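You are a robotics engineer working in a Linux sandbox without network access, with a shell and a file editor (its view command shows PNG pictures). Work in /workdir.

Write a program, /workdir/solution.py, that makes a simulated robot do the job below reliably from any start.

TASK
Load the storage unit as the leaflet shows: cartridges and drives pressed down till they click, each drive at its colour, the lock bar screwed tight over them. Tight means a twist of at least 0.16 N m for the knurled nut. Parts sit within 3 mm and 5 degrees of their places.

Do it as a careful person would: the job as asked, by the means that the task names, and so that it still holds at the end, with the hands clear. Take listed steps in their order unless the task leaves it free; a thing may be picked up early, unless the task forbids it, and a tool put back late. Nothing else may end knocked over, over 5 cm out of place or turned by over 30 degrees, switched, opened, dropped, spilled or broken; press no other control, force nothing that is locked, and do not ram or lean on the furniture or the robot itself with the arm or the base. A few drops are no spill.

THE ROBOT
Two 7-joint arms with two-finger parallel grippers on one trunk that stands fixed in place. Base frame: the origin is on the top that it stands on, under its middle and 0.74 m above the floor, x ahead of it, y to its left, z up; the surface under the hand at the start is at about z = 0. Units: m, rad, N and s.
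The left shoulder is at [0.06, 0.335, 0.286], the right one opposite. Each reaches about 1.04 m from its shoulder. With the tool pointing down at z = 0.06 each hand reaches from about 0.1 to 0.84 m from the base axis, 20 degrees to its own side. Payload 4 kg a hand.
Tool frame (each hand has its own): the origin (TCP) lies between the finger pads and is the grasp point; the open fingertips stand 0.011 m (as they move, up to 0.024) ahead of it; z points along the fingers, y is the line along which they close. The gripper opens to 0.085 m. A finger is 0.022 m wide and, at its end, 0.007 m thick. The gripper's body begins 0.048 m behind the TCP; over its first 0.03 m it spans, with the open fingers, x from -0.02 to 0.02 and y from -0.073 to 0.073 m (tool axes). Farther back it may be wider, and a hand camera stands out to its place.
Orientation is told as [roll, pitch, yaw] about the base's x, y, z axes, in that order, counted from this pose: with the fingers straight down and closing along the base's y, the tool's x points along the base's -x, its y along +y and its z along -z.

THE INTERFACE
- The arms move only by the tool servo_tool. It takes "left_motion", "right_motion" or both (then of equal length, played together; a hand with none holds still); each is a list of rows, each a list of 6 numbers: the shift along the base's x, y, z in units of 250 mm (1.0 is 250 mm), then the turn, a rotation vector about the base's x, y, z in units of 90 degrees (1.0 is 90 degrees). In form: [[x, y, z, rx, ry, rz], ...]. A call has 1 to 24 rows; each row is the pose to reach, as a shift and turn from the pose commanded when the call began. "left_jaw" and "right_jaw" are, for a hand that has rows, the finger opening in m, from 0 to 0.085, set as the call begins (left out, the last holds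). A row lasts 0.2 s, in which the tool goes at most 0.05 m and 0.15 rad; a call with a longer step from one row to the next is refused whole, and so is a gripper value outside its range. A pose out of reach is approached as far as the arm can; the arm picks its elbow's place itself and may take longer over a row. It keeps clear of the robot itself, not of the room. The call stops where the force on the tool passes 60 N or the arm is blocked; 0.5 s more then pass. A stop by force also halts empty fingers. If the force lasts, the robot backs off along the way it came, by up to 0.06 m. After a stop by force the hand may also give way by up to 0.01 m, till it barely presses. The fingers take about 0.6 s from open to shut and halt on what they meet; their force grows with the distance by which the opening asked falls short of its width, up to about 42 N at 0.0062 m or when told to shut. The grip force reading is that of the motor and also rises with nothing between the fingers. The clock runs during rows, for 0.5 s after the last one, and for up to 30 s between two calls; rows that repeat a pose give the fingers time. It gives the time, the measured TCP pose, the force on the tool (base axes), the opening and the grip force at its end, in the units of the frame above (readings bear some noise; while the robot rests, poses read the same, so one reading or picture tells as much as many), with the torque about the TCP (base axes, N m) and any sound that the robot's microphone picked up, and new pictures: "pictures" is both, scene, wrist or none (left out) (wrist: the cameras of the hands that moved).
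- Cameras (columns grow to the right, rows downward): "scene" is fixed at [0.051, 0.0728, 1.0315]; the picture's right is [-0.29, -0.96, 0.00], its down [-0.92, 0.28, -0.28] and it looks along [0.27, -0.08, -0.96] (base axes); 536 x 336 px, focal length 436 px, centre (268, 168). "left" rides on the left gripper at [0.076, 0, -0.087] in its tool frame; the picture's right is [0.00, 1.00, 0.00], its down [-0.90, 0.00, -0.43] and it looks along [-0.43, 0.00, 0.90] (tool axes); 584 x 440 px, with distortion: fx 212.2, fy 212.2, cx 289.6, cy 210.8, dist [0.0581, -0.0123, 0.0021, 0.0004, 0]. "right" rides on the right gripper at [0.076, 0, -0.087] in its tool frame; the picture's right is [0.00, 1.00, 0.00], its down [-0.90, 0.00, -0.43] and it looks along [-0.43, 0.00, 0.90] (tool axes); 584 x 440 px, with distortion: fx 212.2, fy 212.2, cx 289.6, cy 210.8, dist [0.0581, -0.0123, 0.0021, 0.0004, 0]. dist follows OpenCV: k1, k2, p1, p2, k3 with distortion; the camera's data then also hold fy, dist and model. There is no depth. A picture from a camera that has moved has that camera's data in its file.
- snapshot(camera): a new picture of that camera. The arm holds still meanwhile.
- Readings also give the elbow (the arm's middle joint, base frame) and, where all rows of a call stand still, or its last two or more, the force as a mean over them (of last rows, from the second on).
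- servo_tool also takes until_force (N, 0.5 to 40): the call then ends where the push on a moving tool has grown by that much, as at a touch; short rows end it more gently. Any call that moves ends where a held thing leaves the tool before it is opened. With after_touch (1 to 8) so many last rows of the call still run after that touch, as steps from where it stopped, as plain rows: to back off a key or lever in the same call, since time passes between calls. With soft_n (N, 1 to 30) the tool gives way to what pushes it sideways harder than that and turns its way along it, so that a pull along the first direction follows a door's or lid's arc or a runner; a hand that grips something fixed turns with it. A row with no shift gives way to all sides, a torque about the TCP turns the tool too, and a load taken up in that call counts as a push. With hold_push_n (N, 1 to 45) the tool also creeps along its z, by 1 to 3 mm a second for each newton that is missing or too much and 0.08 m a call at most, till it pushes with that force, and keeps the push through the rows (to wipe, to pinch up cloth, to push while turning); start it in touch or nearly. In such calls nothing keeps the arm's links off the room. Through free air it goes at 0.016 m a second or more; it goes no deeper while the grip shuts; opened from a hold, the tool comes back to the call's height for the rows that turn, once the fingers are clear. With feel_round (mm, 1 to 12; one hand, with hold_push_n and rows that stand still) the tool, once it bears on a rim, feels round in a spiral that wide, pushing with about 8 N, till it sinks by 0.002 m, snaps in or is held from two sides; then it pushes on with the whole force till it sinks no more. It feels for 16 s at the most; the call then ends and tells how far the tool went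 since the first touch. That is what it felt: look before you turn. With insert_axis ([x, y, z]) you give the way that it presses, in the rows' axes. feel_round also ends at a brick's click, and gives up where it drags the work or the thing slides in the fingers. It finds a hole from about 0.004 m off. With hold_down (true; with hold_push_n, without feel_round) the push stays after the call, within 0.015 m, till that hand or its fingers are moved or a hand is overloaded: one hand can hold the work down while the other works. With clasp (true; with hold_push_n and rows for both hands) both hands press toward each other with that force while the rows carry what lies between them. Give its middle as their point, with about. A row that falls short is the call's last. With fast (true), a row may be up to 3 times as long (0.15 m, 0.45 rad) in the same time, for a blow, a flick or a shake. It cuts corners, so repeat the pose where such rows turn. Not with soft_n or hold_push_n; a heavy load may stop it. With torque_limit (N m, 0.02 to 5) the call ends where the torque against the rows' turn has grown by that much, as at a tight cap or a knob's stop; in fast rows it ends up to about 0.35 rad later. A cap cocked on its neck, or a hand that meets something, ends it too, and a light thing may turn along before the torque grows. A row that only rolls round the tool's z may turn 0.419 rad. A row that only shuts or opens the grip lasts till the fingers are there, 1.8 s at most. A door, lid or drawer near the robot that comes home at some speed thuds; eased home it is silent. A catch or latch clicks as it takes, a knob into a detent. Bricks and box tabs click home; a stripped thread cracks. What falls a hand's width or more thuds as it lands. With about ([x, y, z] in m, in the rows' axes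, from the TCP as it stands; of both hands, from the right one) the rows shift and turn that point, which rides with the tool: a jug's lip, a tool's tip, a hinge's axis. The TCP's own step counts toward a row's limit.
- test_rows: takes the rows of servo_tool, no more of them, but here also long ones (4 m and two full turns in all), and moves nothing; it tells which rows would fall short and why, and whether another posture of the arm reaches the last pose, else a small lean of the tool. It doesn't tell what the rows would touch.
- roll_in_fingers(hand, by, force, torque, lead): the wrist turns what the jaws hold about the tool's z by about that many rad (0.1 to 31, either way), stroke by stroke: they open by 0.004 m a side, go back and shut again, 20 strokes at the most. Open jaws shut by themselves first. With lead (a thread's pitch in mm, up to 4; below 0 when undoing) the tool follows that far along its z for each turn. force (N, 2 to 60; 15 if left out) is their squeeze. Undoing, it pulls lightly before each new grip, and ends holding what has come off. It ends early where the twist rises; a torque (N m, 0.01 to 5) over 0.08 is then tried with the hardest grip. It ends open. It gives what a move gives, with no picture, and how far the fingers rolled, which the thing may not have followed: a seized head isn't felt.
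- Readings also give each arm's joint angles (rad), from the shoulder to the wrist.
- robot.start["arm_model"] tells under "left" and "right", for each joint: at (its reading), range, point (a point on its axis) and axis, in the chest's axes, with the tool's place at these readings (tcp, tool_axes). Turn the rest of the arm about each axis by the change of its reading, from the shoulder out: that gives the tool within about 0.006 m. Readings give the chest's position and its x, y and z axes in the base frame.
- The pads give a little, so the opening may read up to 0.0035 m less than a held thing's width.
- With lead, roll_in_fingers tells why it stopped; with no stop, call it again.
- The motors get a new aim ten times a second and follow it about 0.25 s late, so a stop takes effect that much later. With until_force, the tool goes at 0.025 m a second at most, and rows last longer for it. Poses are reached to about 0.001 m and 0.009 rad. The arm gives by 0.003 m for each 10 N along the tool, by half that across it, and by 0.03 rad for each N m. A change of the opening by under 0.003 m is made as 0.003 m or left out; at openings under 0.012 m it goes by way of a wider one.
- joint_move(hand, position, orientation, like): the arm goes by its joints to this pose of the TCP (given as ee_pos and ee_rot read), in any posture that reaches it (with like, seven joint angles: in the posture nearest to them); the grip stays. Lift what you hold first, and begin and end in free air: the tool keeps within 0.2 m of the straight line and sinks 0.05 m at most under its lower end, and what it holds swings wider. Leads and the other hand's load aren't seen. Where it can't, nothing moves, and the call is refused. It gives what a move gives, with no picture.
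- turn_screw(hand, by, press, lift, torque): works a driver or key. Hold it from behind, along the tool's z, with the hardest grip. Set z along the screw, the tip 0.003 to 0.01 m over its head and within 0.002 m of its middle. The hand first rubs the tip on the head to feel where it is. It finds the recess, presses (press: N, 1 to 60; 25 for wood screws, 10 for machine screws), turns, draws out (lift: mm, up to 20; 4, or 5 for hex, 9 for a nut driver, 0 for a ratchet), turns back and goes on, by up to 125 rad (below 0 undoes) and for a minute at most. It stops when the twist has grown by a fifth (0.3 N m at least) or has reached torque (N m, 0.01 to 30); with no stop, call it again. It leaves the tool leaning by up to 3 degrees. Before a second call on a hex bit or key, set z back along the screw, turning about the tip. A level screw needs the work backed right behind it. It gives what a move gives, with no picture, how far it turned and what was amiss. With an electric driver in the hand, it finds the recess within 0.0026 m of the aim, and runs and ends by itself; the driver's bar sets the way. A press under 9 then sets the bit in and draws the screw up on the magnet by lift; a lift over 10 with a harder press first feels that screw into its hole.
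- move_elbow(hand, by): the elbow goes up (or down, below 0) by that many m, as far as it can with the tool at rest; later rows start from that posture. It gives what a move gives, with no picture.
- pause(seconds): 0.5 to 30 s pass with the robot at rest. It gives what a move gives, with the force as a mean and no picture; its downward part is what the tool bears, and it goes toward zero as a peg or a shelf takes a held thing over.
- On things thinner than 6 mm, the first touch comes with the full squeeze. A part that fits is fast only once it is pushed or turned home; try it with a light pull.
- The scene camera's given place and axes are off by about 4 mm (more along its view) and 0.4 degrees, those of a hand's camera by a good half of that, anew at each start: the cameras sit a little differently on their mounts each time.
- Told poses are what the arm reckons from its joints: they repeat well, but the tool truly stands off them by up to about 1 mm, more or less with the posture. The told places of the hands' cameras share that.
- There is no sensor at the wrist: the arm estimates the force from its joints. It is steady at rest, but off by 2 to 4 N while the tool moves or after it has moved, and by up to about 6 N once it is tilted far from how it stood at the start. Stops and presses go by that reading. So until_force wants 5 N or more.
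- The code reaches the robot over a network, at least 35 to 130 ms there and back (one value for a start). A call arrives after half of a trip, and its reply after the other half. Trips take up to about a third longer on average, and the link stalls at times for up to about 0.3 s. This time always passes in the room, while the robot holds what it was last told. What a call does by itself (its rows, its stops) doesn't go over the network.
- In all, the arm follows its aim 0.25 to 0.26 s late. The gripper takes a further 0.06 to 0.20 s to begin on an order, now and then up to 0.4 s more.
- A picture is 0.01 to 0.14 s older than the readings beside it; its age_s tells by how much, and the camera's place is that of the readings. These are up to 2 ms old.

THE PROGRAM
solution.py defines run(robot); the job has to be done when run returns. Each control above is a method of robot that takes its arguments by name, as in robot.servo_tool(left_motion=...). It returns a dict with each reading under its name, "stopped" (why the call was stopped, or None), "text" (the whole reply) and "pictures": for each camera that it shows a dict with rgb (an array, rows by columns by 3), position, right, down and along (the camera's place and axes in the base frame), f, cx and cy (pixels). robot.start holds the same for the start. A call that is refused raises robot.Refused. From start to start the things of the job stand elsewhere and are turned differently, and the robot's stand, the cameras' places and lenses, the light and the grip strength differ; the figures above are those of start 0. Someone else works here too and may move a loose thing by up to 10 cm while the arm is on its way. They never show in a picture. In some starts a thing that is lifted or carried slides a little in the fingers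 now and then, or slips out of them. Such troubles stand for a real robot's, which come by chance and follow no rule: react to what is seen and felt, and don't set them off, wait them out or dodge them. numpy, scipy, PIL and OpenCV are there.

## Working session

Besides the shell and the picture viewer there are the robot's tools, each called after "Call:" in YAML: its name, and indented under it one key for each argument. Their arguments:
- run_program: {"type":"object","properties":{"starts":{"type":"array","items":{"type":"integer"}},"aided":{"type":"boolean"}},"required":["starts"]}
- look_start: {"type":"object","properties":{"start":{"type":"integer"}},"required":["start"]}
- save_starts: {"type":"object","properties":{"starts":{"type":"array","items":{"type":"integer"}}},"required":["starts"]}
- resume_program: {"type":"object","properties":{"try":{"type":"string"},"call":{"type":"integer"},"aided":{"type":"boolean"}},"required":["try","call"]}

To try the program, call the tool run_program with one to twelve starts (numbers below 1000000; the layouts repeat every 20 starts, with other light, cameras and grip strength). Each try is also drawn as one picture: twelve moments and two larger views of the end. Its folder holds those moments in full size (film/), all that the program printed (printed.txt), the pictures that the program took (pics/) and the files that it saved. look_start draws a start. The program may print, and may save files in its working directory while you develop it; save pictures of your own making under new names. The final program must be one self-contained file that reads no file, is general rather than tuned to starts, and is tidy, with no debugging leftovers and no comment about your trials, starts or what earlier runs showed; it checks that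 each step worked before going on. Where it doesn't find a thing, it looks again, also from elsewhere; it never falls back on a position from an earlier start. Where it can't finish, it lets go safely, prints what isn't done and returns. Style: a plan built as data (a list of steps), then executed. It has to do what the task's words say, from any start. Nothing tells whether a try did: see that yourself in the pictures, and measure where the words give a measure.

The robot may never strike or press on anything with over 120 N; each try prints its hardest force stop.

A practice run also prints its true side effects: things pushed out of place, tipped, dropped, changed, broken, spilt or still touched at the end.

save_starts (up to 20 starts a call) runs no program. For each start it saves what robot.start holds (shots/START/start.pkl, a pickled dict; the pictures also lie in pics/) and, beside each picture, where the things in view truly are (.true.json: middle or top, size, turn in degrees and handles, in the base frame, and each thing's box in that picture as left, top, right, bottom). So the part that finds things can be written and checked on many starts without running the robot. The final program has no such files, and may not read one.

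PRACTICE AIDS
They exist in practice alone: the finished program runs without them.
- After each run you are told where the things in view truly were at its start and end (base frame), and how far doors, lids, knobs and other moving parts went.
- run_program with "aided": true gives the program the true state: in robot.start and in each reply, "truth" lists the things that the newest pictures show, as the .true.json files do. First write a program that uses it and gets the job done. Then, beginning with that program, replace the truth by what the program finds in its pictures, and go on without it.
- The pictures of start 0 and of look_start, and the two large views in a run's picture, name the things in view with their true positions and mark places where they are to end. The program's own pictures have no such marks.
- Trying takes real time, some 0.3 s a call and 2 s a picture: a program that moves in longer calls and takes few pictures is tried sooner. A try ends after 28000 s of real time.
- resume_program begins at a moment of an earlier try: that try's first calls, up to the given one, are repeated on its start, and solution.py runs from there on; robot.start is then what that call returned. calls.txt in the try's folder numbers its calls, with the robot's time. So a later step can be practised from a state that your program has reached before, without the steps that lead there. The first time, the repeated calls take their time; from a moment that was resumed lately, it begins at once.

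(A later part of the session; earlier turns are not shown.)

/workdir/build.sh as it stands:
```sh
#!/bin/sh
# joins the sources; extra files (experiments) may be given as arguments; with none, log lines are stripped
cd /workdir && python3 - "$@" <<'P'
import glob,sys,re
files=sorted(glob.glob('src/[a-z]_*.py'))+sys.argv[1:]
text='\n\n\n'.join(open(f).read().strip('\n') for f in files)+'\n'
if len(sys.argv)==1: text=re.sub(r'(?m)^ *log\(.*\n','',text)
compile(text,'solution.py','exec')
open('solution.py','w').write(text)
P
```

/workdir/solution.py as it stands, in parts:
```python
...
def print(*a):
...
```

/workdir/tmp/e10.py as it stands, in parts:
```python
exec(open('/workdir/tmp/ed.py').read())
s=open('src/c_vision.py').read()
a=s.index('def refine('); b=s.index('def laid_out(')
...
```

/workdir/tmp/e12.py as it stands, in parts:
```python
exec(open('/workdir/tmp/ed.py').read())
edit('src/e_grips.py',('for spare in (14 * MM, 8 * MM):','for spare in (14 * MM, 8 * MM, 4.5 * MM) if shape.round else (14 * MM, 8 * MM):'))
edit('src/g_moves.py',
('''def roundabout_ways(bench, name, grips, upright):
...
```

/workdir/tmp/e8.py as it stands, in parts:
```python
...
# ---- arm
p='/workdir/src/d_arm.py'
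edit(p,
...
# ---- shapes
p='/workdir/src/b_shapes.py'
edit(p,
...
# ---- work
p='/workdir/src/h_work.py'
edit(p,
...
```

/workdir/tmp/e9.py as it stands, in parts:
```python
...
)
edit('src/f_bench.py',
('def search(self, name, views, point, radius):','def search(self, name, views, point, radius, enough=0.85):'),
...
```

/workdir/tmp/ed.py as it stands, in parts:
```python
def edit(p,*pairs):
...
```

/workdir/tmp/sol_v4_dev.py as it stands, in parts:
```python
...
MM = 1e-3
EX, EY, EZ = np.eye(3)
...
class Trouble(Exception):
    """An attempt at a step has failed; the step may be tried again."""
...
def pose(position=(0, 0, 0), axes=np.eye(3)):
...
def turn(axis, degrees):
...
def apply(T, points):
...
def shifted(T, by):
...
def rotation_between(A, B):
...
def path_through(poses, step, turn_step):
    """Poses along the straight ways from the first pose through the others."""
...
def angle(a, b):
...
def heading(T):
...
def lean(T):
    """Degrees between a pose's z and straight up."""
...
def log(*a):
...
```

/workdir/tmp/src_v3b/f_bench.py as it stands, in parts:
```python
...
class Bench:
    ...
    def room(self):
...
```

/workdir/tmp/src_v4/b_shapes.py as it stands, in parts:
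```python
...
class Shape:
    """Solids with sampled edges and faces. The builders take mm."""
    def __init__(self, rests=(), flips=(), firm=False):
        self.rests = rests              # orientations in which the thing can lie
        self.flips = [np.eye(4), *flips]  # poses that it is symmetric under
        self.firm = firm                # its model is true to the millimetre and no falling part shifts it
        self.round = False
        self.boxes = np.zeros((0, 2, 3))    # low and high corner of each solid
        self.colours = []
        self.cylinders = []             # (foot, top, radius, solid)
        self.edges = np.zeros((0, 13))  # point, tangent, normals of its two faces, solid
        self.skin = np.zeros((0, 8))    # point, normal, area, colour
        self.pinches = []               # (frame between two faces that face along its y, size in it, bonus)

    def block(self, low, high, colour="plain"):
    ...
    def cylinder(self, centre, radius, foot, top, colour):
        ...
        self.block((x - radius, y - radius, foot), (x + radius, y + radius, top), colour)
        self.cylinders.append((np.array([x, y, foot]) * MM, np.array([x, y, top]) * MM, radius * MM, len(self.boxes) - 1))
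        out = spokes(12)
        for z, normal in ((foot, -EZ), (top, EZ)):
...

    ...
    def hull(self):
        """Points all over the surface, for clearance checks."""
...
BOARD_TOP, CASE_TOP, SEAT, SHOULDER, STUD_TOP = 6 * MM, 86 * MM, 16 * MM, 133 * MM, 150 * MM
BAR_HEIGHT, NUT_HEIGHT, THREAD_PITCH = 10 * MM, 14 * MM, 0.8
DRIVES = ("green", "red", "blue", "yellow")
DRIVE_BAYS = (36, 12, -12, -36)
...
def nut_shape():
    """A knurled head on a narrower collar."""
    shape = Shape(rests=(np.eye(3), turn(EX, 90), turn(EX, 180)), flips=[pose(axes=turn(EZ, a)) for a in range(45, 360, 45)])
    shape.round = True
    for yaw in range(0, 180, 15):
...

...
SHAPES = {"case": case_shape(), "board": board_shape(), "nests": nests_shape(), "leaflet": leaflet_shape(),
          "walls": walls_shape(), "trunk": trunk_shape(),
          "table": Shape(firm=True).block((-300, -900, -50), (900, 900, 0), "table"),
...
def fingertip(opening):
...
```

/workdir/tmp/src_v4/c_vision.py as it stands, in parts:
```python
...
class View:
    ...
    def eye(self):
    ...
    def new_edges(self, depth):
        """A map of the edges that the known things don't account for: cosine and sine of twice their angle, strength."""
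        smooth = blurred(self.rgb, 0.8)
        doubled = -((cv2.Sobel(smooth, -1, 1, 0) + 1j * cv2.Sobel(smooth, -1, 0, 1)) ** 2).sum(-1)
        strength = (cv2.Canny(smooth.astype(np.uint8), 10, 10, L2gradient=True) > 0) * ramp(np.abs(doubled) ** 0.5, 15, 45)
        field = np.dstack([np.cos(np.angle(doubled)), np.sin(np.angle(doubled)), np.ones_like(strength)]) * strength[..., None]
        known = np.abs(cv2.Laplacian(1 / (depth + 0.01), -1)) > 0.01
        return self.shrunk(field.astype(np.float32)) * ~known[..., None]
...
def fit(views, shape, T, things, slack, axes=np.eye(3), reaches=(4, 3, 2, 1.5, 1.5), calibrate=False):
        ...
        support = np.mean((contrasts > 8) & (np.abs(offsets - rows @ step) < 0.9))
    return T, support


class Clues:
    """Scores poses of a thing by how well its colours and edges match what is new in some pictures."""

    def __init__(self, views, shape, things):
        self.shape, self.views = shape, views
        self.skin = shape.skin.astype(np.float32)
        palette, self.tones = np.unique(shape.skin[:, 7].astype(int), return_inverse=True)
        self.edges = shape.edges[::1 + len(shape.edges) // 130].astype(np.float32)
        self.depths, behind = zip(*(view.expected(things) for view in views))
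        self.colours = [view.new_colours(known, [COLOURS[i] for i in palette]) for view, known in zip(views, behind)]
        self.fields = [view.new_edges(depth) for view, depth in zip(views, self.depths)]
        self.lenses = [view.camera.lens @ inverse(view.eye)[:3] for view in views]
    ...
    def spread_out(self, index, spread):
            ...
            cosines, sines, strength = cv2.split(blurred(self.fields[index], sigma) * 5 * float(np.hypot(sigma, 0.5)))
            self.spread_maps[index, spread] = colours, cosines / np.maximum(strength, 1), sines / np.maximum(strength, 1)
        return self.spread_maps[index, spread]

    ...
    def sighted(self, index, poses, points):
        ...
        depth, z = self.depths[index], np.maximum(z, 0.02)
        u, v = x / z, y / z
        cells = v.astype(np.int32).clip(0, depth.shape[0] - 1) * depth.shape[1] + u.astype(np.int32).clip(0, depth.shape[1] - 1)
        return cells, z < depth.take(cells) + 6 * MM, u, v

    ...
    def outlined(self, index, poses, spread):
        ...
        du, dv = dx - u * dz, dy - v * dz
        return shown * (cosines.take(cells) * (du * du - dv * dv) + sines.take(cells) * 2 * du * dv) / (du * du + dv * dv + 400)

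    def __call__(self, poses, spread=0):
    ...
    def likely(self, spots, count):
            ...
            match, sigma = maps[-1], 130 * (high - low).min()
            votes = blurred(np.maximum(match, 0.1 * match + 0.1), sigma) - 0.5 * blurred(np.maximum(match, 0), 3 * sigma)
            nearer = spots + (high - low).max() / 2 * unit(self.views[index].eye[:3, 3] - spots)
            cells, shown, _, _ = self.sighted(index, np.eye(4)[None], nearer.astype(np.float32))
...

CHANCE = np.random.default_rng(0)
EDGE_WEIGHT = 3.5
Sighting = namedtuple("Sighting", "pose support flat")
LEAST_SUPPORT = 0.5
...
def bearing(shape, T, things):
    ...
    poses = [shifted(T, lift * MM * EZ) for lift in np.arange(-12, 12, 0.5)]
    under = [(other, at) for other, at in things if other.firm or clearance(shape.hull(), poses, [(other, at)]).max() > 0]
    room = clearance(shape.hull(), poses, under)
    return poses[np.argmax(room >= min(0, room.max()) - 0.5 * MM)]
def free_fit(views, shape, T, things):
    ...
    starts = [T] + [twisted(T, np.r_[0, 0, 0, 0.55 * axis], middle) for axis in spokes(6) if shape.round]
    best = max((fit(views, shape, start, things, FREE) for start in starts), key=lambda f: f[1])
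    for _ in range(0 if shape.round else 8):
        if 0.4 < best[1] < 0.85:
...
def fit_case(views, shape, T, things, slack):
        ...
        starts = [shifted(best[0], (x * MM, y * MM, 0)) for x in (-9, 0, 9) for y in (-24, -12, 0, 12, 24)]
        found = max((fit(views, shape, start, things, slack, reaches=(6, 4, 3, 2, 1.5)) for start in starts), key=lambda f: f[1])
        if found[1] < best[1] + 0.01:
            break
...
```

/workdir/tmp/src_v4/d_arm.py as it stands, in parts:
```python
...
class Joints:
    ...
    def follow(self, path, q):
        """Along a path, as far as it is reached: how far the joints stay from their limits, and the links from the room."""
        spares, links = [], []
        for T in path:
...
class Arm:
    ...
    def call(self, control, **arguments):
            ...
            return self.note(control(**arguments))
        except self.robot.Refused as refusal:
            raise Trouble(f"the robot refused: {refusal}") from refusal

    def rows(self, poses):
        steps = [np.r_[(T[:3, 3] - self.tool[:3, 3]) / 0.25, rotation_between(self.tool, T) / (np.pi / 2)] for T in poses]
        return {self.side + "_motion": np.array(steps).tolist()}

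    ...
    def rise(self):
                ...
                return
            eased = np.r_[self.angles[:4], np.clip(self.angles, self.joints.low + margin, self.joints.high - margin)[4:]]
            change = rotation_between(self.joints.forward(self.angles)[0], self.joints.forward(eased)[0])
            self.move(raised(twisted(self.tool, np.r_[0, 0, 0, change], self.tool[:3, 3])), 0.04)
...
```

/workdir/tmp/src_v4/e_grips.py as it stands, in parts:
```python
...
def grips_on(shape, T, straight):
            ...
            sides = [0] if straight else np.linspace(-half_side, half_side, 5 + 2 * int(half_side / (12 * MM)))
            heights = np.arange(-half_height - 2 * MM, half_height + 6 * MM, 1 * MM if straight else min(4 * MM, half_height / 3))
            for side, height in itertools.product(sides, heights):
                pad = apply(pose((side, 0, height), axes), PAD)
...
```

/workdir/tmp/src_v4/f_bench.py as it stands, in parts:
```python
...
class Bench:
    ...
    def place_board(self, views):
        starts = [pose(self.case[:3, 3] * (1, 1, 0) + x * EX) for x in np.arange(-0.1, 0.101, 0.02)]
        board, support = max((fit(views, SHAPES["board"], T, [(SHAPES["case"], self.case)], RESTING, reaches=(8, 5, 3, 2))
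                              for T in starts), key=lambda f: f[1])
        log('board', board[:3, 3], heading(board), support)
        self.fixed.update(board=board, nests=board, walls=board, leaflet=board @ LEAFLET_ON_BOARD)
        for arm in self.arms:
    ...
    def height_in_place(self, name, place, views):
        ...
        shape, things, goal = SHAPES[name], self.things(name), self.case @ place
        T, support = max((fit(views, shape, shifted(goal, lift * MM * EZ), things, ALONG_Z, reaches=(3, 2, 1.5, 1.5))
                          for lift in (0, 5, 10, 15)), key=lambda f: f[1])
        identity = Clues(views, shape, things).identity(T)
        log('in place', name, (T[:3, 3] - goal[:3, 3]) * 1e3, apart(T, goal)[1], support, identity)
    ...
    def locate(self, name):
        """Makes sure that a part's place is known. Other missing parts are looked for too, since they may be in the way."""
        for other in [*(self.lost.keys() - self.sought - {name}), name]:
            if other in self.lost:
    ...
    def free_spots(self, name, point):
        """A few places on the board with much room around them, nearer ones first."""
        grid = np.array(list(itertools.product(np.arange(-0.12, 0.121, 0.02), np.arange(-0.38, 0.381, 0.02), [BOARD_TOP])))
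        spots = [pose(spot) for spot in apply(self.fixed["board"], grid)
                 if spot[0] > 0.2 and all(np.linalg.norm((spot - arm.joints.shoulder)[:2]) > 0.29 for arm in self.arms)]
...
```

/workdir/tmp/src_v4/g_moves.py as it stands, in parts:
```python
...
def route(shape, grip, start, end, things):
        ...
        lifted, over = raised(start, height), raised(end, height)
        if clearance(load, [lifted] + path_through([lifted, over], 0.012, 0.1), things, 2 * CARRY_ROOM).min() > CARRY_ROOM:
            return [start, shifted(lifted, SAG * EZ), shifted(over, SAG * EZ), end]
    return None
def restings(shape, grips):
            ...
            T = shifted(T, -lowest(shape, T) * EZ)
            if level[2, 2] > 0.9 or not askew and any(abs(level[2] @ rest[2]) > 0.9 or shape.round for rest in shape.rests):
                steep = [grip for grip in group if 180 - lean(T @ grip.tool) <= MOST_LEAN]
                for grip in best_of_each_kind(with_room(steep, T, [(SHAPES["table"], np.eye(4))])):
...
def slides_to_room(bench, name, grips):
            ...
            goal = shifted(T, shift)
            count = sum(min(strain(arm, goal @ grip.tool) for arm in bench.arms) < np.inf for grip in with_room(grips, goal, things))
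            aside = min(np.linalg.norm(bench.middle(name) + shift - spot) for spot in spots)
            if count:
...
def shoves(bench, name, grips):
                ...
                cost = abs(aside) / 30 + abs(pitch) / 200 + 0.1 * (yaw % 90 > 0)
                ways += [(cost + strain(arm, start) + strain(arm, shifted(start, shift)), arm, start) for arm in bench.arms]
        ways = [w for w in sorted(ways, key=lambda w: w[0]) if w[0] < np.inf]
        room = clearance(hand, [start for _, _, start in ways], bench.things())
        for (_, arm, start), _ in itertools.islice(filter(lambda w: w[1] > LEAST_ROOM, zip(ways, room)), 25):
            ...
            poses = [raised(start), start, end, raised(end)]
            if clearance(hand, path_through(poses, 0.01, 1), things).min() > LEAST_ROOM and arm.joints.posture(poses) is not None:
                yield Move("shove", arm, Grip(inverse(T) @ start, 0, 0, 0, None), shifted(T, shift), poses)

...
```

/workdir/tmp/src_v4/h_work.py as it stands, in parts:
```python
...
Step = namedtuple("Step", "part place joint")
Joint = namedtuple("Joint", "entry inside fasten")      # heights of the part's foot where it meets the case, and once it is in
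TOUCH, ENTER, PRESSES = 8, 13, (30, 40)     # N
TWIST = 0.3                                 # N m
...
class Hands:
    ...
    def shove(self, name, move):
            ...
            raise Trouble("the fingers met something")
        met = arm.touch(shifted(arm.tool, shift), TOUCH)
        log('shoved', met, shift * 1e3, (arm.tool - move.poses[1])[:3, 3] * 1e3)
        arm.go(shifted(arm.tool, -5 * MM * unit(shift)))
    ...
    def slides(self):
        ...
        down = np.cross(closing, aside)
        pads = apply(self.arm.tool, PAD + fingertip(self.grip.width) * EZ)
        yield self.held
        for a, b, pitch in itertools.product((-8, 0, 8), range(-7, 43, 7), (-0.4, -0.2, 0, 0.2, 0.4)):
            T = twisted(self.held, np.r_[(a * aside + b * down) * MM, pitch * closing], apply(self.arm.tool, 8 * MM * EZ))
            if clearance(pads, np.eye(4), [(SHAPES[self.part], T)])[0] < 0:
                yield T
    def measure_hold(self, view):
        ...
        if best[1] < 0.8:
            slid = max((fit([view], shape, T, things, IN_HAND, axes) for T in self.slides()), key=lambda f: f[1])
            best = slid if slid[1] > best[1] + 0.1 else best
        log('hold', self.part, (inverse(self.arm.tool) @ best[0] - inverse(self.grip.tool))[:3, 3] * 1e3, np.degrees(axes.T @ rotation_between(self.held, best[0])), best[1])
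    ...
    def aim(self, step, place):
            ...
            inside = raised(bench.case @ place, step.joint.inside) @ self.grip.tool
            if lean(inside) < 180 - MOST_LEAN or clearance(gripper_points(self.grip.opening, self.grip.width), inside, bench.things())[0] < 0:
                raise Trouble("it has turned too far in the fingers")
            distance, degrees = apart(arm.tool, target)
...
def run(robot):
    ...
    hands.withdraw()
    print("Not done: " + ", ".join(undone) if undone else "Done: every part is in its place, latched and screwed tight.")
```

```bash
cd /workdir; pkill -f mem.log; 
cat > tmp/unused.py <<'E'
import ast,sys,collections,re
src=open('/workdir/solution.py').read(); tree=ast.parse(src)
loads=collections.Counter()
for n in ast.walk(tree):
    if isinstance(n,ast.Name) and isinstance(n.ctx,ast.Load): loads[n.id]+=1
    if isinstance(n,ast.Attribute) and isinstance(n.ctx,ast.Load): loads[n.attr]+=1
for n in ast.walk(tree):
    if isinstance(n,(ast.FunctionDef,ast.ClassDef)) and not loads[n.name] and not n.name.startswith('__'): print('unused def',n.name,n.lineno)
    if isinstance(n,ast.Attribute) and isinstance(n.ctx,ast.Store) and not loads[n.attr]: print('unused attr',n.attr,n.lineno)
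    if isinstance(n,(ast.Import,ast.ImportFrom)):
        for a in n.names:
            if not loads[a.asname or a.name]: print('unused import',a.name)
for n in tree.body:
    if isinstance(n,ast.Assign):
        for t in ast.walk(n):
            if isinstance(t,ast.Name) and isinstance(t.ctx,ast.Store) and not loads[t.id]: print('unused global',t.id,t.lineno)
for f in ast.walk(tree):
    if isinstance(f,ast.FunctionDef):
        l={n.id for n in ast.walk(f) if isinstance(n,ast.Name) and isinstance(n.ctx,ast.Load)}
        for n in ast.walk(f):
            if isinstance(n,ast.Name) and isinstance(n.ctx,ast.Store) and n.id not in l and n.id!='_': print('unused local',f.name,n.id,n.lineno)
            if isinstance(n,ast.ExceptHandler) and n.name and n.name not in l: print('unused exc',f.name,n.name,n.lineno)
            if isinstance(n,ast.arg) and n.arg not in l and n.arg!='self': print('unused arg',f.name,n.arg,n.lineno)
lines=src.split('\n')
print(len(lines),'lines; >120:',sum(len(l)>120 for l in lines),' >130:',sum(len(l)>130 for l in lines))
for i,l in enumerate(lines,1):
    if len(l)>120: print(i,len(l),l.strip()[:70])
E
./build.sh && python3 tmp/unused.py
```

```text
unused def run 1956
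unused global NUT_HEIGHT 272
unused exc swing_to refusal 1156
unused local place_board support 1312
unused local shove met 1705
1970 lines; >120: 27  >130: 2
156 122 self.cylinders.append((np.array([x, y, foot]) * MM, np.array([x, y, to
289 125 shape = Shape(rests=(np.eye(3), turn(EX, 90), turn(EX, 180)), flips=[p
582 121 """A map of the edges that the known things don't account for: cosine 
585 123 strength = (cv2.Canny(smooth.astype(np.uint8), 10, 10, L2gradient=True
586 127 field = np.dstack([np.cos(np.angle(doubled)), np.sin(np.angle(doubled)
701 121 self.spread_maps[index, spread] = colours, cosines / np.maximum(streng
714 128 cells = v.astype(np.int32).clip(0, depth.shape[0] - 1) * depth.shape[1
736 128 return shown * (cosines.take(cells) * (du * du - dv * dv) + sines.take
759 121 votes = blurred(np.maximum(match, 0.1 * match + 0.1), sigma) - 0.5 * b
821 122 under = [(other, at) for other, at in things if other.firm or clearanc
938 129 found = max((fit(views, shape, start, things, slack, reaches=(6, 4, 3,
1027 124 """Along a path, as far as it is reached: how far the joints stay from
1083 122 steps = [np.r_[(T[:3, 3] - self.tool[:3, 3]) / 0.25, rotation_between(
1139 121 eased = np.r_[self.angles[:4], np.clip(self.angles, self.joints.low + 
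1198 130 heights = np.arange(-half_height - 2 * MM, half_height + 6 * MM, 1 * M
1312 122 board, support = max((fit(views, SHAPES["board"], T, [(SHAPES["case"],
1404 124 """Makes sure that a part's place is known. Other missing parts are lo
1429 123 grid = np.array(list(itertools.product(np.arange(-0.12, 0.121, 0.02), 
1472 123 if clearance(load, [lifted] + path_through([lifted, over], 0.012, 0.1)
1485 124 if level[2, 2] > 0.9 or not askew and any(abs(level[2] @ rest[2]) > 0.
1548 133 count = sum(min(strain(arm, goal @ grip.tool) for arm in bench.arms) <
1575 124 ways += [(cost + strain(arm, start) + strain(arm, shifted(start, shift
1581 130 if clearance(hand, path_through(poses, 0.01, 1), things).min() > LEAST
1611 127 Joint = namedtuple("Joint", "entry inside fasten")      # heights of t
1725 122 T = twisted(self.held, np.r_[(a * aside + b * down) * MM, pitch * clos
1769 142 if lean(inside) < 180 - MOST_LEAN or clearance(gripper_points(self.gri
1969 121 print("Not done: " + ", ".join(undone) if undone else "Done: every par
```

```bash
cd /workdir; grep -h " board " runs/020*/log.txt runs/019*/log.txt | awk '{print $NF}' | paste - - - | sort -n | head -30; grep -h " board " runs/020*165*/log.txt
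```

```text
0.548	0.579	0.776
0.593	0.773	0.779
0.603	0.596	0.582
0.608	0.648	0.725
0.623	0.746	0.816
0.675	0.716	0.763
0.690	0.693	0.826
0.719	0.691	0.637
0.735	0.670	0.729
0.739	0.555	0.618
0.740	0.588	0.768
0.751	0.652	0.811
0.760	0.768	0.826
0.777	0.715	0.837
0.779	0.725	0.869
0.781	0.590	0.777
0.794	0.692	0.697
0.796	0.651	0.617
0.816	0.752	0.613
0.822	0.642	0.643
0.826	0.581	0.684
0.828	0.818	0.864
0.849	0.756	0.751
0.850	0.591	0.869
9s c6 p1 board [0.304 -0.085 0.000] -0.013 0.623
49s c22 p5 board [0.305 -0.078 -0.000] 0.063 0.746
73s c33 p8 board [0.305 -0.079 0.000] 0.008 0.816
```

```bash
cd /workdir; cat > tmp/e_tidy.py <<'E'
exec(open('/workdir/tmp/ed.py').read())
edit('src/b_shapes.py',
('''        self.cylinders.append((np.array([x, y, foot]) * MM, np.array([x, y, top]) * MM, radius * MM, len(self.boxes) - 1))
''','''        self.cylinders.append((*np.array([(x, y, foot), (x, y, top)]) * MM, radius * MM, len(self.boxes) - 1))
'''),
('''BAR_HEIGHT, NUT_HEIGHT, THREAD_PITCH = 10 * MM, 14 * MM, 0.8
''','''BAR_HEIGHT = 10 * MM
THREAD_PITCH = 0.8          # mm
'''),
('''    shape = Shape(rests=(np.eye(3), turn(EX, 90), turn(EX, 180)), flips=[pose(axes=turn(EZ, a)) for a in range(45, 360, 45)])
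''','''    shape = Shape(rests=(np.eye(3), turn(EX, 90), turn(EX, 180)),
                  flips=[pose(axes=turn(EZ, a)) for a in range(45, 360, 45)])
'''),
('''        self.rests = rests              # orientations in which the thing can lie
        self.flips = [np.eye(4), *flips]  # poses that it is symmetric under
        self.firm = firm                # its model is true to the millimetre and no falling part shifts it
        self.round = False
        self.boxes = np.zeros((0, 2, 3))    # low and high corner of each solid
        self.colours = []
        self.cylinders = []             # (foot, top, radius, solid)
        self.edges = np.zeros((0, 13))  # point, tangent, normals of its two faces, solid
        self.skin = np.zeros((0, 8))    # point, normal, area, colour
        self.pinches = []               # (frame between two faces that face along its y, size in it, bonus)
''','''        self.rests = rests                  # orientations in which the thing can lie
        self.flips = [np.eye(4), *flips]    # poses that it is symmetric under
        self.firm = firm                    # its model is true to the millimetre and no falling part shifts it
        self.round = False
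        self.boxes = np.zeros((0, 2, 3))    # low and high corner of each solid
        self.colours = []
        self.cylinders = []                 # (foot, top, radius, solid)
        self.edges = np.zeros((0, 13))      # point, tangent, normals of its two faces, solid
        self.skin = np.zeros((0, 8))        # point, normal, area, colour
        self.pinches = []                   # (frame between two faces that face along its y, size in it, bonus)
'''))
edit('src/c_vision.py',
('''        """A map of the edges that the known things don't account for: cosine and sine of twice their angle, strength."""
''','''        """A map of the edges that no known thing accounts for: cosine and sine of twice their angle, strength."""
'''),
('''        strength = (cv2.Canny(smooth.astype(np.uint8), 10, 10, L2gradient=True) > 0) * ramp(np.abs(doubled) ** 0.5, 15, 45)
        field = np.dstack([np.cos(np.angle(doubled)), np.sin(np.angle(doubled)), np.ones_like(strength)]) * strength[..., None]
''','''        ridges = cv2.Canny(smooth.astype(np.uint8), 10, 10, L2gradient=True) > 0
        strength, phase = ridges * ramp(np.abs(doubled) ** 0.5, 15, 45), np.angle(doubled)
        field = np.dstack([np.cos(phase) * strength, np.sin(phase) * strength, strength])
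'''),
('''            self.spread_maps[index, spread] = colours, cosines / np.maximum(strength, 1), sines / np.maximum(strength, 1)
''','''            strength = np.maximum(strength, 1)
            self.spread_maps[index, spread] = colours, cosines / strength, sines / strength
'''),
('''        u, v = x / z, y / z
        cells = v.astype(np.int32).clip(0, depth.shape[0] - 1) * depth.shape[1] + u.astype(np.int32).clip(0, depth.shape[1] - 1)
''','''        u, v, (rows, columns) = x / z, y / z, depth.shape
        cells = v.astype(np.int32).clip(0, rows - 1) * columns + u.astype(np.int32).clip(0, columns - 1)
'''),
('''        return shown * (cosines.take(cells) * (du * du - dv * dv) + sines.take(cells) * 2 * du * dv) / (du * du + dv * dv + 400)
''','''        along = cosines.take(cells) * (du * du - dv * dv) + sines.take(cells) * 2 * du * dv
        return shown * along / (du * du + dv * dv + 400)
'''),
('''            votes = blurred(np.maximum(match, 0.1 * match + 0.1), sigma) - 0.5 * blurred(np.maximum(match, 0), 3 * sigma)
''','''            around = blurred(np.maximum(match, 0), 3 * sigma)
            votes = blurred(np.maximum(match, 0.1 * match + 0.1), sigma) - 0.5 * around
'''),
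('''    under = [(other, at) for other, at in things if other.firm or clearance(shape.hull(), poses, [(other, at)]).max() > 0]
''','''    under = [(other, at) for other, at in things
             if other.firm or clearance(shape.hull(), poses, [(other, at)]).max() > 0]
'''),
('''        found = max((fit(views, shape, start, things, slack, reaches=(6, 4, 3, 2, 1.5)) for start in starts), key=lambda f: f[1])
''','''        found = best_fit(views, shape, starts, things, slack, reaches=(6, 4, 3, 2, 1.5))
'''),
('''    return T, support


class Clues:
''','''    return T, support


def best_fit(views, shape, starts, things, slack, **options):
    """Of the fits from several starting poses, the one that finds most edges."""
    return max((fit(views, shape, T, things, slack, **options) for T in starts), key=lambda f: f[1])


CHANCE = np.random.default_rng(0)
EDGE_WEIGHT = 3.5


class Clues:
'''),
('''CHANCE = np.random.default_rng(0)
EDGE_WEIGHT = 3.5
Sighting =''','''Sighting ='''),
('''    best = max((fit(views, shape, start, things, FREE) for start in starts), key=lambda f: f[1])
''','''    best = best_fit(views, shape, starts, things, FREE)
'''))
edit('src/d_arm.py',
('''        """Along a path, as far as it is reached: how far the joints stay from their limits, and the links from the room."""
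''','''        """Along a path, as far as it is reached: the joints' spare range and the links' distance from the room."""
'''),
('''        steps = [np.r_[(T[:3, 3] - self.tool[:3, 3]) / 0.25, rotation_between(self.tool, T) / (np.pi / 2)] for T in poses]
''','''        steps = [np.r_[(T - self.tool)[:3, 3] / 0.25, rotation_between(self.tool, T) / (np.pi / 2)] for T in poses]
'''),
('''            eased = np.r_[self.angles[:4], np.clip(self.angles, self.joints.low + margin, self.joints.high - margin)[4:]]
''','''            wrist = np.clip(self.angles, self.joints.low + margin, self.joints.high - margin)[4:]
            eased = np.r_[self.angles[:4], wrist]
'''),
('''        except self.robot.Refused as refusal:
            log('refused', refusal)
''','''        except self.robot.Refused:
            log('refused')
'''))
edit('src/e_grips.py',
('''            heights = np.arange(-half_height - 2 * MM, half_height + 6 * MM, 1 * MM if straight else min(4 * MM, half_height / 3))
''','''            step = 1 * MM if straight else min(4 * MM, half_height / 3)
            heights = np.arange(-half_height - 2 * MM, half_height + 6 * MM, step)
'''))
edit('src/f_bench.py',
('''        board, support = max((fit(views, SHAPES["board"], T, [(SHAPES["case"], self.case)], RESTING, reaches=(8, 5, 3, 2))
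                              for T in starts), key=lambda f: f[1])
        log('board', board[:3, 3], heading(board), support)
''','''        things = [(SHAPES["case"], self.case)]
        board, support = best_fit(views, SHAPES["board"], starts, things, RESTING, reaches=(8, 5, 3, 2))
        log('board', board[:3, 3], heading(board), support)
        if support < LEAST_SUPPORT / 2:
            raise Trouble("the board can't be made out")
'''),
('''        T, support = max((fit(views, shape, shifted(goal, lift * MM * EZ), things, ALONG_Z, reaches=(3, 2, 1.5, 1.5))
                          for lift in (0, 5, 10, 15)), key=lambda f: f[1])
''','''        starts = [shifted(goal, lift * MM * EZ) for lift in (0, 5, 10, 15)]
        T, support = best_fit(views, shape, starts, things, ALONG_Z, reaches=(3, 2, 1.5, 1.5))
'''),
('''        """Makes sure that a part's place is known. Other missing parts are looked for too, since they may be in the way."""
''','''        """Makes sure that a part's place is known. Other missing parts are sought too, as they may be in the way."""
'''),
('''        grid = np.array(list(itertools.product(np.arange(-0.12, 0.121, 0.02), np.arange(-0.38, 0.381, 0.02), [BOARD_TOP])))
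''','''        grid = list(itertools.product(np.arange(-0.12, 0.121, 0.02), np.arange(-0.38, 0.381, 0.02), [BOARD_TOP]))
'''))
edit('src/g_moves.py',
('''        if clearance(load, [lifted] + path_through([lifted, over], 0.012, 0.1), things, 2 * CARRY_ROOM).min() > CARRY_ROOM:
''','''        across = [lifted] + path_through([lifted, over], 0.012, 0.1)
        if clearance(load, across, things, 2 * CARRY_ROOM).min() > CARRY_ROOM:
'''),
('''            if level[2, 2] > 0.9 or not askew and any(abs(level[2] @ rest[2]) > 0.9 or shape.round for rest in shape.rests):
''','''            stable = shape.round or any(abs(level[2] @ rest[2]) > 0.9 for rest in shape.rests)
            if level[2, 2] > 0.9 or stable and not askew:
'''),
('''            count = sum(min(strain(arm, goal @ grip.tool) for arm in bench.arms) < np.inf for grip in with_room(grips, goal, things))
''','''            count = sum(any(strain(arm, goal @ grip.tool) < np.inf for arm in bench.arms)
                        for grip in with_room(grips, goal, things))
'''),
('''                ways += [(cost + strain(arm, start) + strain(arm, shifted(start, shift)), arm, start) for arm in bench.arms]
''','''                ways += [(cost + strain(arm, start) + strain(arm, shifted(start, shift)), arm, start)
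                         for arm in bench.arms]
'''),
('''            if clearance(hand, path_through(poses, 0.01, 1), things).min() > LEAST_ROOM and arm.joints.posture(poses) is not None:
''','''            free = clearance(hand, path_through(poses, 0.01, 1), things).min() > LEAST_ROOM
            if free and arm.joints.posture(poses) is not None:
'''))
edit('src/h_work.py',
('''Joint = namedtuple("Joint", "entry inside fasten")      # heights of the part's foot where it meets the case, and once it is in
''','''# A joint's entry and inside are the heights of the part's foot where it meets the case, and once it is in.
Joint = namedtuple("Joint", "entry inside fasten")
'''),
('''        met = arm.touch(shifted(arm.tool, shift), TOUCH)
        log('shoved', met, shift''','''        arm.touch(shifted(arm.tool, shift), TOUCH)
        log('shoved', shift'''),
('''        pads = apply(self.arm.tool, PAD + fingertip(self.grip.width) * EZ)
''','''        pads, pivot = apply(self.arm.tool, PAD + fingertip(self.grip.width) * EZ), apply(self.arm.tool, 8 * MM * EZ)
'''),
('''pitch * closing], apply(self.arm.tool, 8 * MM * EZ))
''','''pitch * closing], pivot)
'''),
('''            slid = max((fit([view], shape, T, things, IN_HAND, axes) for T in self.slides()), key=lambda f: f[1])
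''','''            slid = best_fit([view], shape, self.slides(), things, IN_HAND, axes=axes)
'''),
('''            if lean(inside) < 180 - MOST_LEAN or clearance(gripper_points(self.grip.opening, self.grip.width), inside, bench.things())[0] < 0:
''','''            hand = gripper_points(self.grip.opening, self.grip.width)
            if lean(inside) < 180 - MOST_LEAN or clearance(hand, inside, bench.things())[0] < 0:
'''),
('''    print("Not done: " + ", ".join(undone) if undone else "Done: every part is in its place, latched and screwed tight.")
''','''    print("Not done: " + ", ".join(undone) if undone else "Done: every part is in its place and the nuts are tight.")
'''))
E
python3 tmp/e_tidy.py && ./build.sh && python3 tmp/unused.py
```

```text
unused def run 1981
1995 lines; >120: 0  >130: 0
```

```bash
cd /workdir; grep -h " pressed " runs/020*/log.txt runs/019*/log.txt | awk '{print $5, ($0 ~ /snap/ ? "snap":"none")}' | sort | uniq -c; grep " pressed " runs/020*/log.txt runs/019*/log.txt | grep -v "pressed 13" | grep -v snap | head; grep -h " pressed " runs/020*/log.txt | awk '{print $5,$6}' | sort -k1,1n -k2,2n | awk '{a[$1]=a[$1]" "$2} END{for(k in a) print k":"a[k]}'
```

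```text
     23 13 none
    142 30 snap
13: -1.5 -1.4 -1.2 -0.957 -0.928 -0.872 -0.827 -0.631 -0.522 -0.195 -0.150 0.117
30: -1.2 -1.1 -1.0 -0.971 -0.939 -0.939 -0.925 -0.882 -0.881 -0.818 -0.818 -0.799 -0.797 -0.795 -0.780 -0.773 -0.713 -0.708 -0.706 -0.694 -0.674 -0.666 -0.663 -0.617 -0.507 -0.505 -0.492 -0.492 -0.490 -0.490 -0.474 -0.445 -0.444 -0.438 -0.430 -0.402 -0.381 -0.366 -0.357 -0.340 -0.328 -0.321 -0.269 -0.264 -0.256 -0.238 -0.234 -0.227 -0.175 -0.169 -0.155 -0.121 -0.090 -0.080 -0.076 -0.045 -0.037 -0.035 -0.022 -0.021 -0.007 0.093 0.184 0.226 0.262 0.273 0.322 0.324 0.371 0.422 0.524 0.984
```

```bash
cd /workdir; ls runs/020_start165; cat runs/020_start165/printed.txt | head -20; grep -h "roll" runs/020_start165/log.txt | cut -c1-200
```

```text
calls.txt
film
film.png
log.txt
pics
printed.txt
solution.py
v001.pkl
v002.pkl
v003.pkl
v004.pkl
v005.pkl
v006.pkl
v007.pkl
v008.pkl
v009.pkl
v010.pkl
v011.pkl
v012.pkl
v013.pkl
v014.pkl
v015.pkl
v016.pkl
v017.pkl
v018.pkl
v019.pkl
v020.pkl
v021.pkl
v022.pkl
v023.pkl
v024.pkl
v025.pkl
v026.pkl
v027.pkl
v028.pkl
v029.pkl
v030.pkl
v031.pkl
v032.pkl
v033.pkl
v034.pkl
v035.pkl
v036.pkl
v037.pkl
v038.pkl
v039.pkl
v040.pkl
v041.pkl
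v042.pkl
v043.pkl
v044.pkl
v045.pkl
v046.pkl
v047.pkl
v048.pkl
v049.pkl
v050.pkl
v051.pkl
v052.pkl
v053.pkl
v054.pkl
v055.pkl
v056.pkl
v057.pkl
v058.pkl
v059.pkl
v060.pkl
v061.pkl
v062.pkl
v063.pkl
v064.pkl
v065.pkl
v066.pkl
v067.pkl
v068.pkl
v069.pkl
v070.pkl
v071.pkl
v072.pkl
v073.pkl
v074.pkl
v075.pkl
v076.pkl
v077.pkl
v078.pkl
v079.pkl
v080.pkl
v081.pkl
v082.pkl
v083.pkl
v084.pkl
v085.pkl
v086.pkl
v087.pkl
v088.pkl
v089.pkl
v090.pkl
v091.pkl
v092.pkl
v093.pkl
v094.pkl
v095.pkl
v096.pkl
v097.pkl
v098.pkl
v099.pkl
v100.pkl
v101.pkl
v102.pkl
v103.pkl
v104.pkl
235s power: it slipped out of the fingers
327s power: it slipped out of the fingers
540s fan: it slipped out of the fingers
853s blue: it slipped out of the fingers
1638s Done: every part is in its place, latched and screwed tight.
1217s c560 p96 roll 15.0 None [-0.111 -0.495 -2.1] [1.3 0.414 0.588 1.9 -0.293 0.946 -1.4] [-0.010 0.210 0.020] 
1281s c562 p96 roll 14.7 None [0.589 -0.795 -0.939] [1.7 0.689 1.3 1.9 -0.749 1.2 -3.1] [0.160 0.020 0.030] 
1334s c564 p96 roll 8.5 the twist at the wrist rose to the torque asked for [-0.011 -0.895 -0.239] [1.4 0.421 0.695 1.9 -0.349 0.951 -1.7] [-0.120 0.100 -0.030] 
1347s c566 p96 roll 0.017 the twist at the wrist rose to the torque asked for [-0.011 -1.4 -0.239] [1.4 0.419 0.707 1.9 -0.353 0.944 -1.8] [-0.090 0.020 -0.070] 
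1457s c601 p101 roll 15.0 None [0.570 -0.834 -1.6] [1.4 0.267 0.911 2.1 -0.272 0.852 -1.2] [-0.140 0.140 -0.040] 
1521s c603 p101 roll 15.0 None [0.070 -0.334 -1.9] [1.7 0.628 1.6 2.2 -0.709 1.1 -3.1] [-0.160 0.100 -0.020] 
1576s c607 p101 roll 7.8 the twist at the wrist rose to the torque asked for [0.370 -0.534 -1.5] [1.4 0.278 0.951 2.1 -0.298 0.859 -1.3] [-0.030 0.430 0.010] 
1588s c609 p101 roll 0.035 the twist at the wrist rose to the torque asked for [0.270 -0.934 0.524] [1.4 0.265 0.960 2.2 -0.293 0.857 -1.4] [-0.060 0.080 -0.070] 
```

```bash
cd /workdir; cp -r src tmp/src_v5; ./build.sh; cp solution.py tmp/sol_v5_final.py; grep -n "log(\|open(\|pickle\|truth" solution.py; md5sum solution.py
```

```text
493:    r, g, b = np.moveaxis(np.log((rgb + 8) / (board + 8)), -1, 0)
567:        stands_out = ramp(np.abs(np.log(light / cv2.medianBlur(light.clip(0, 255).astype(np.uint8), 61))), 0.12, 0.3)
418569438790d33d7cfa017869be0f08  solution.py
```

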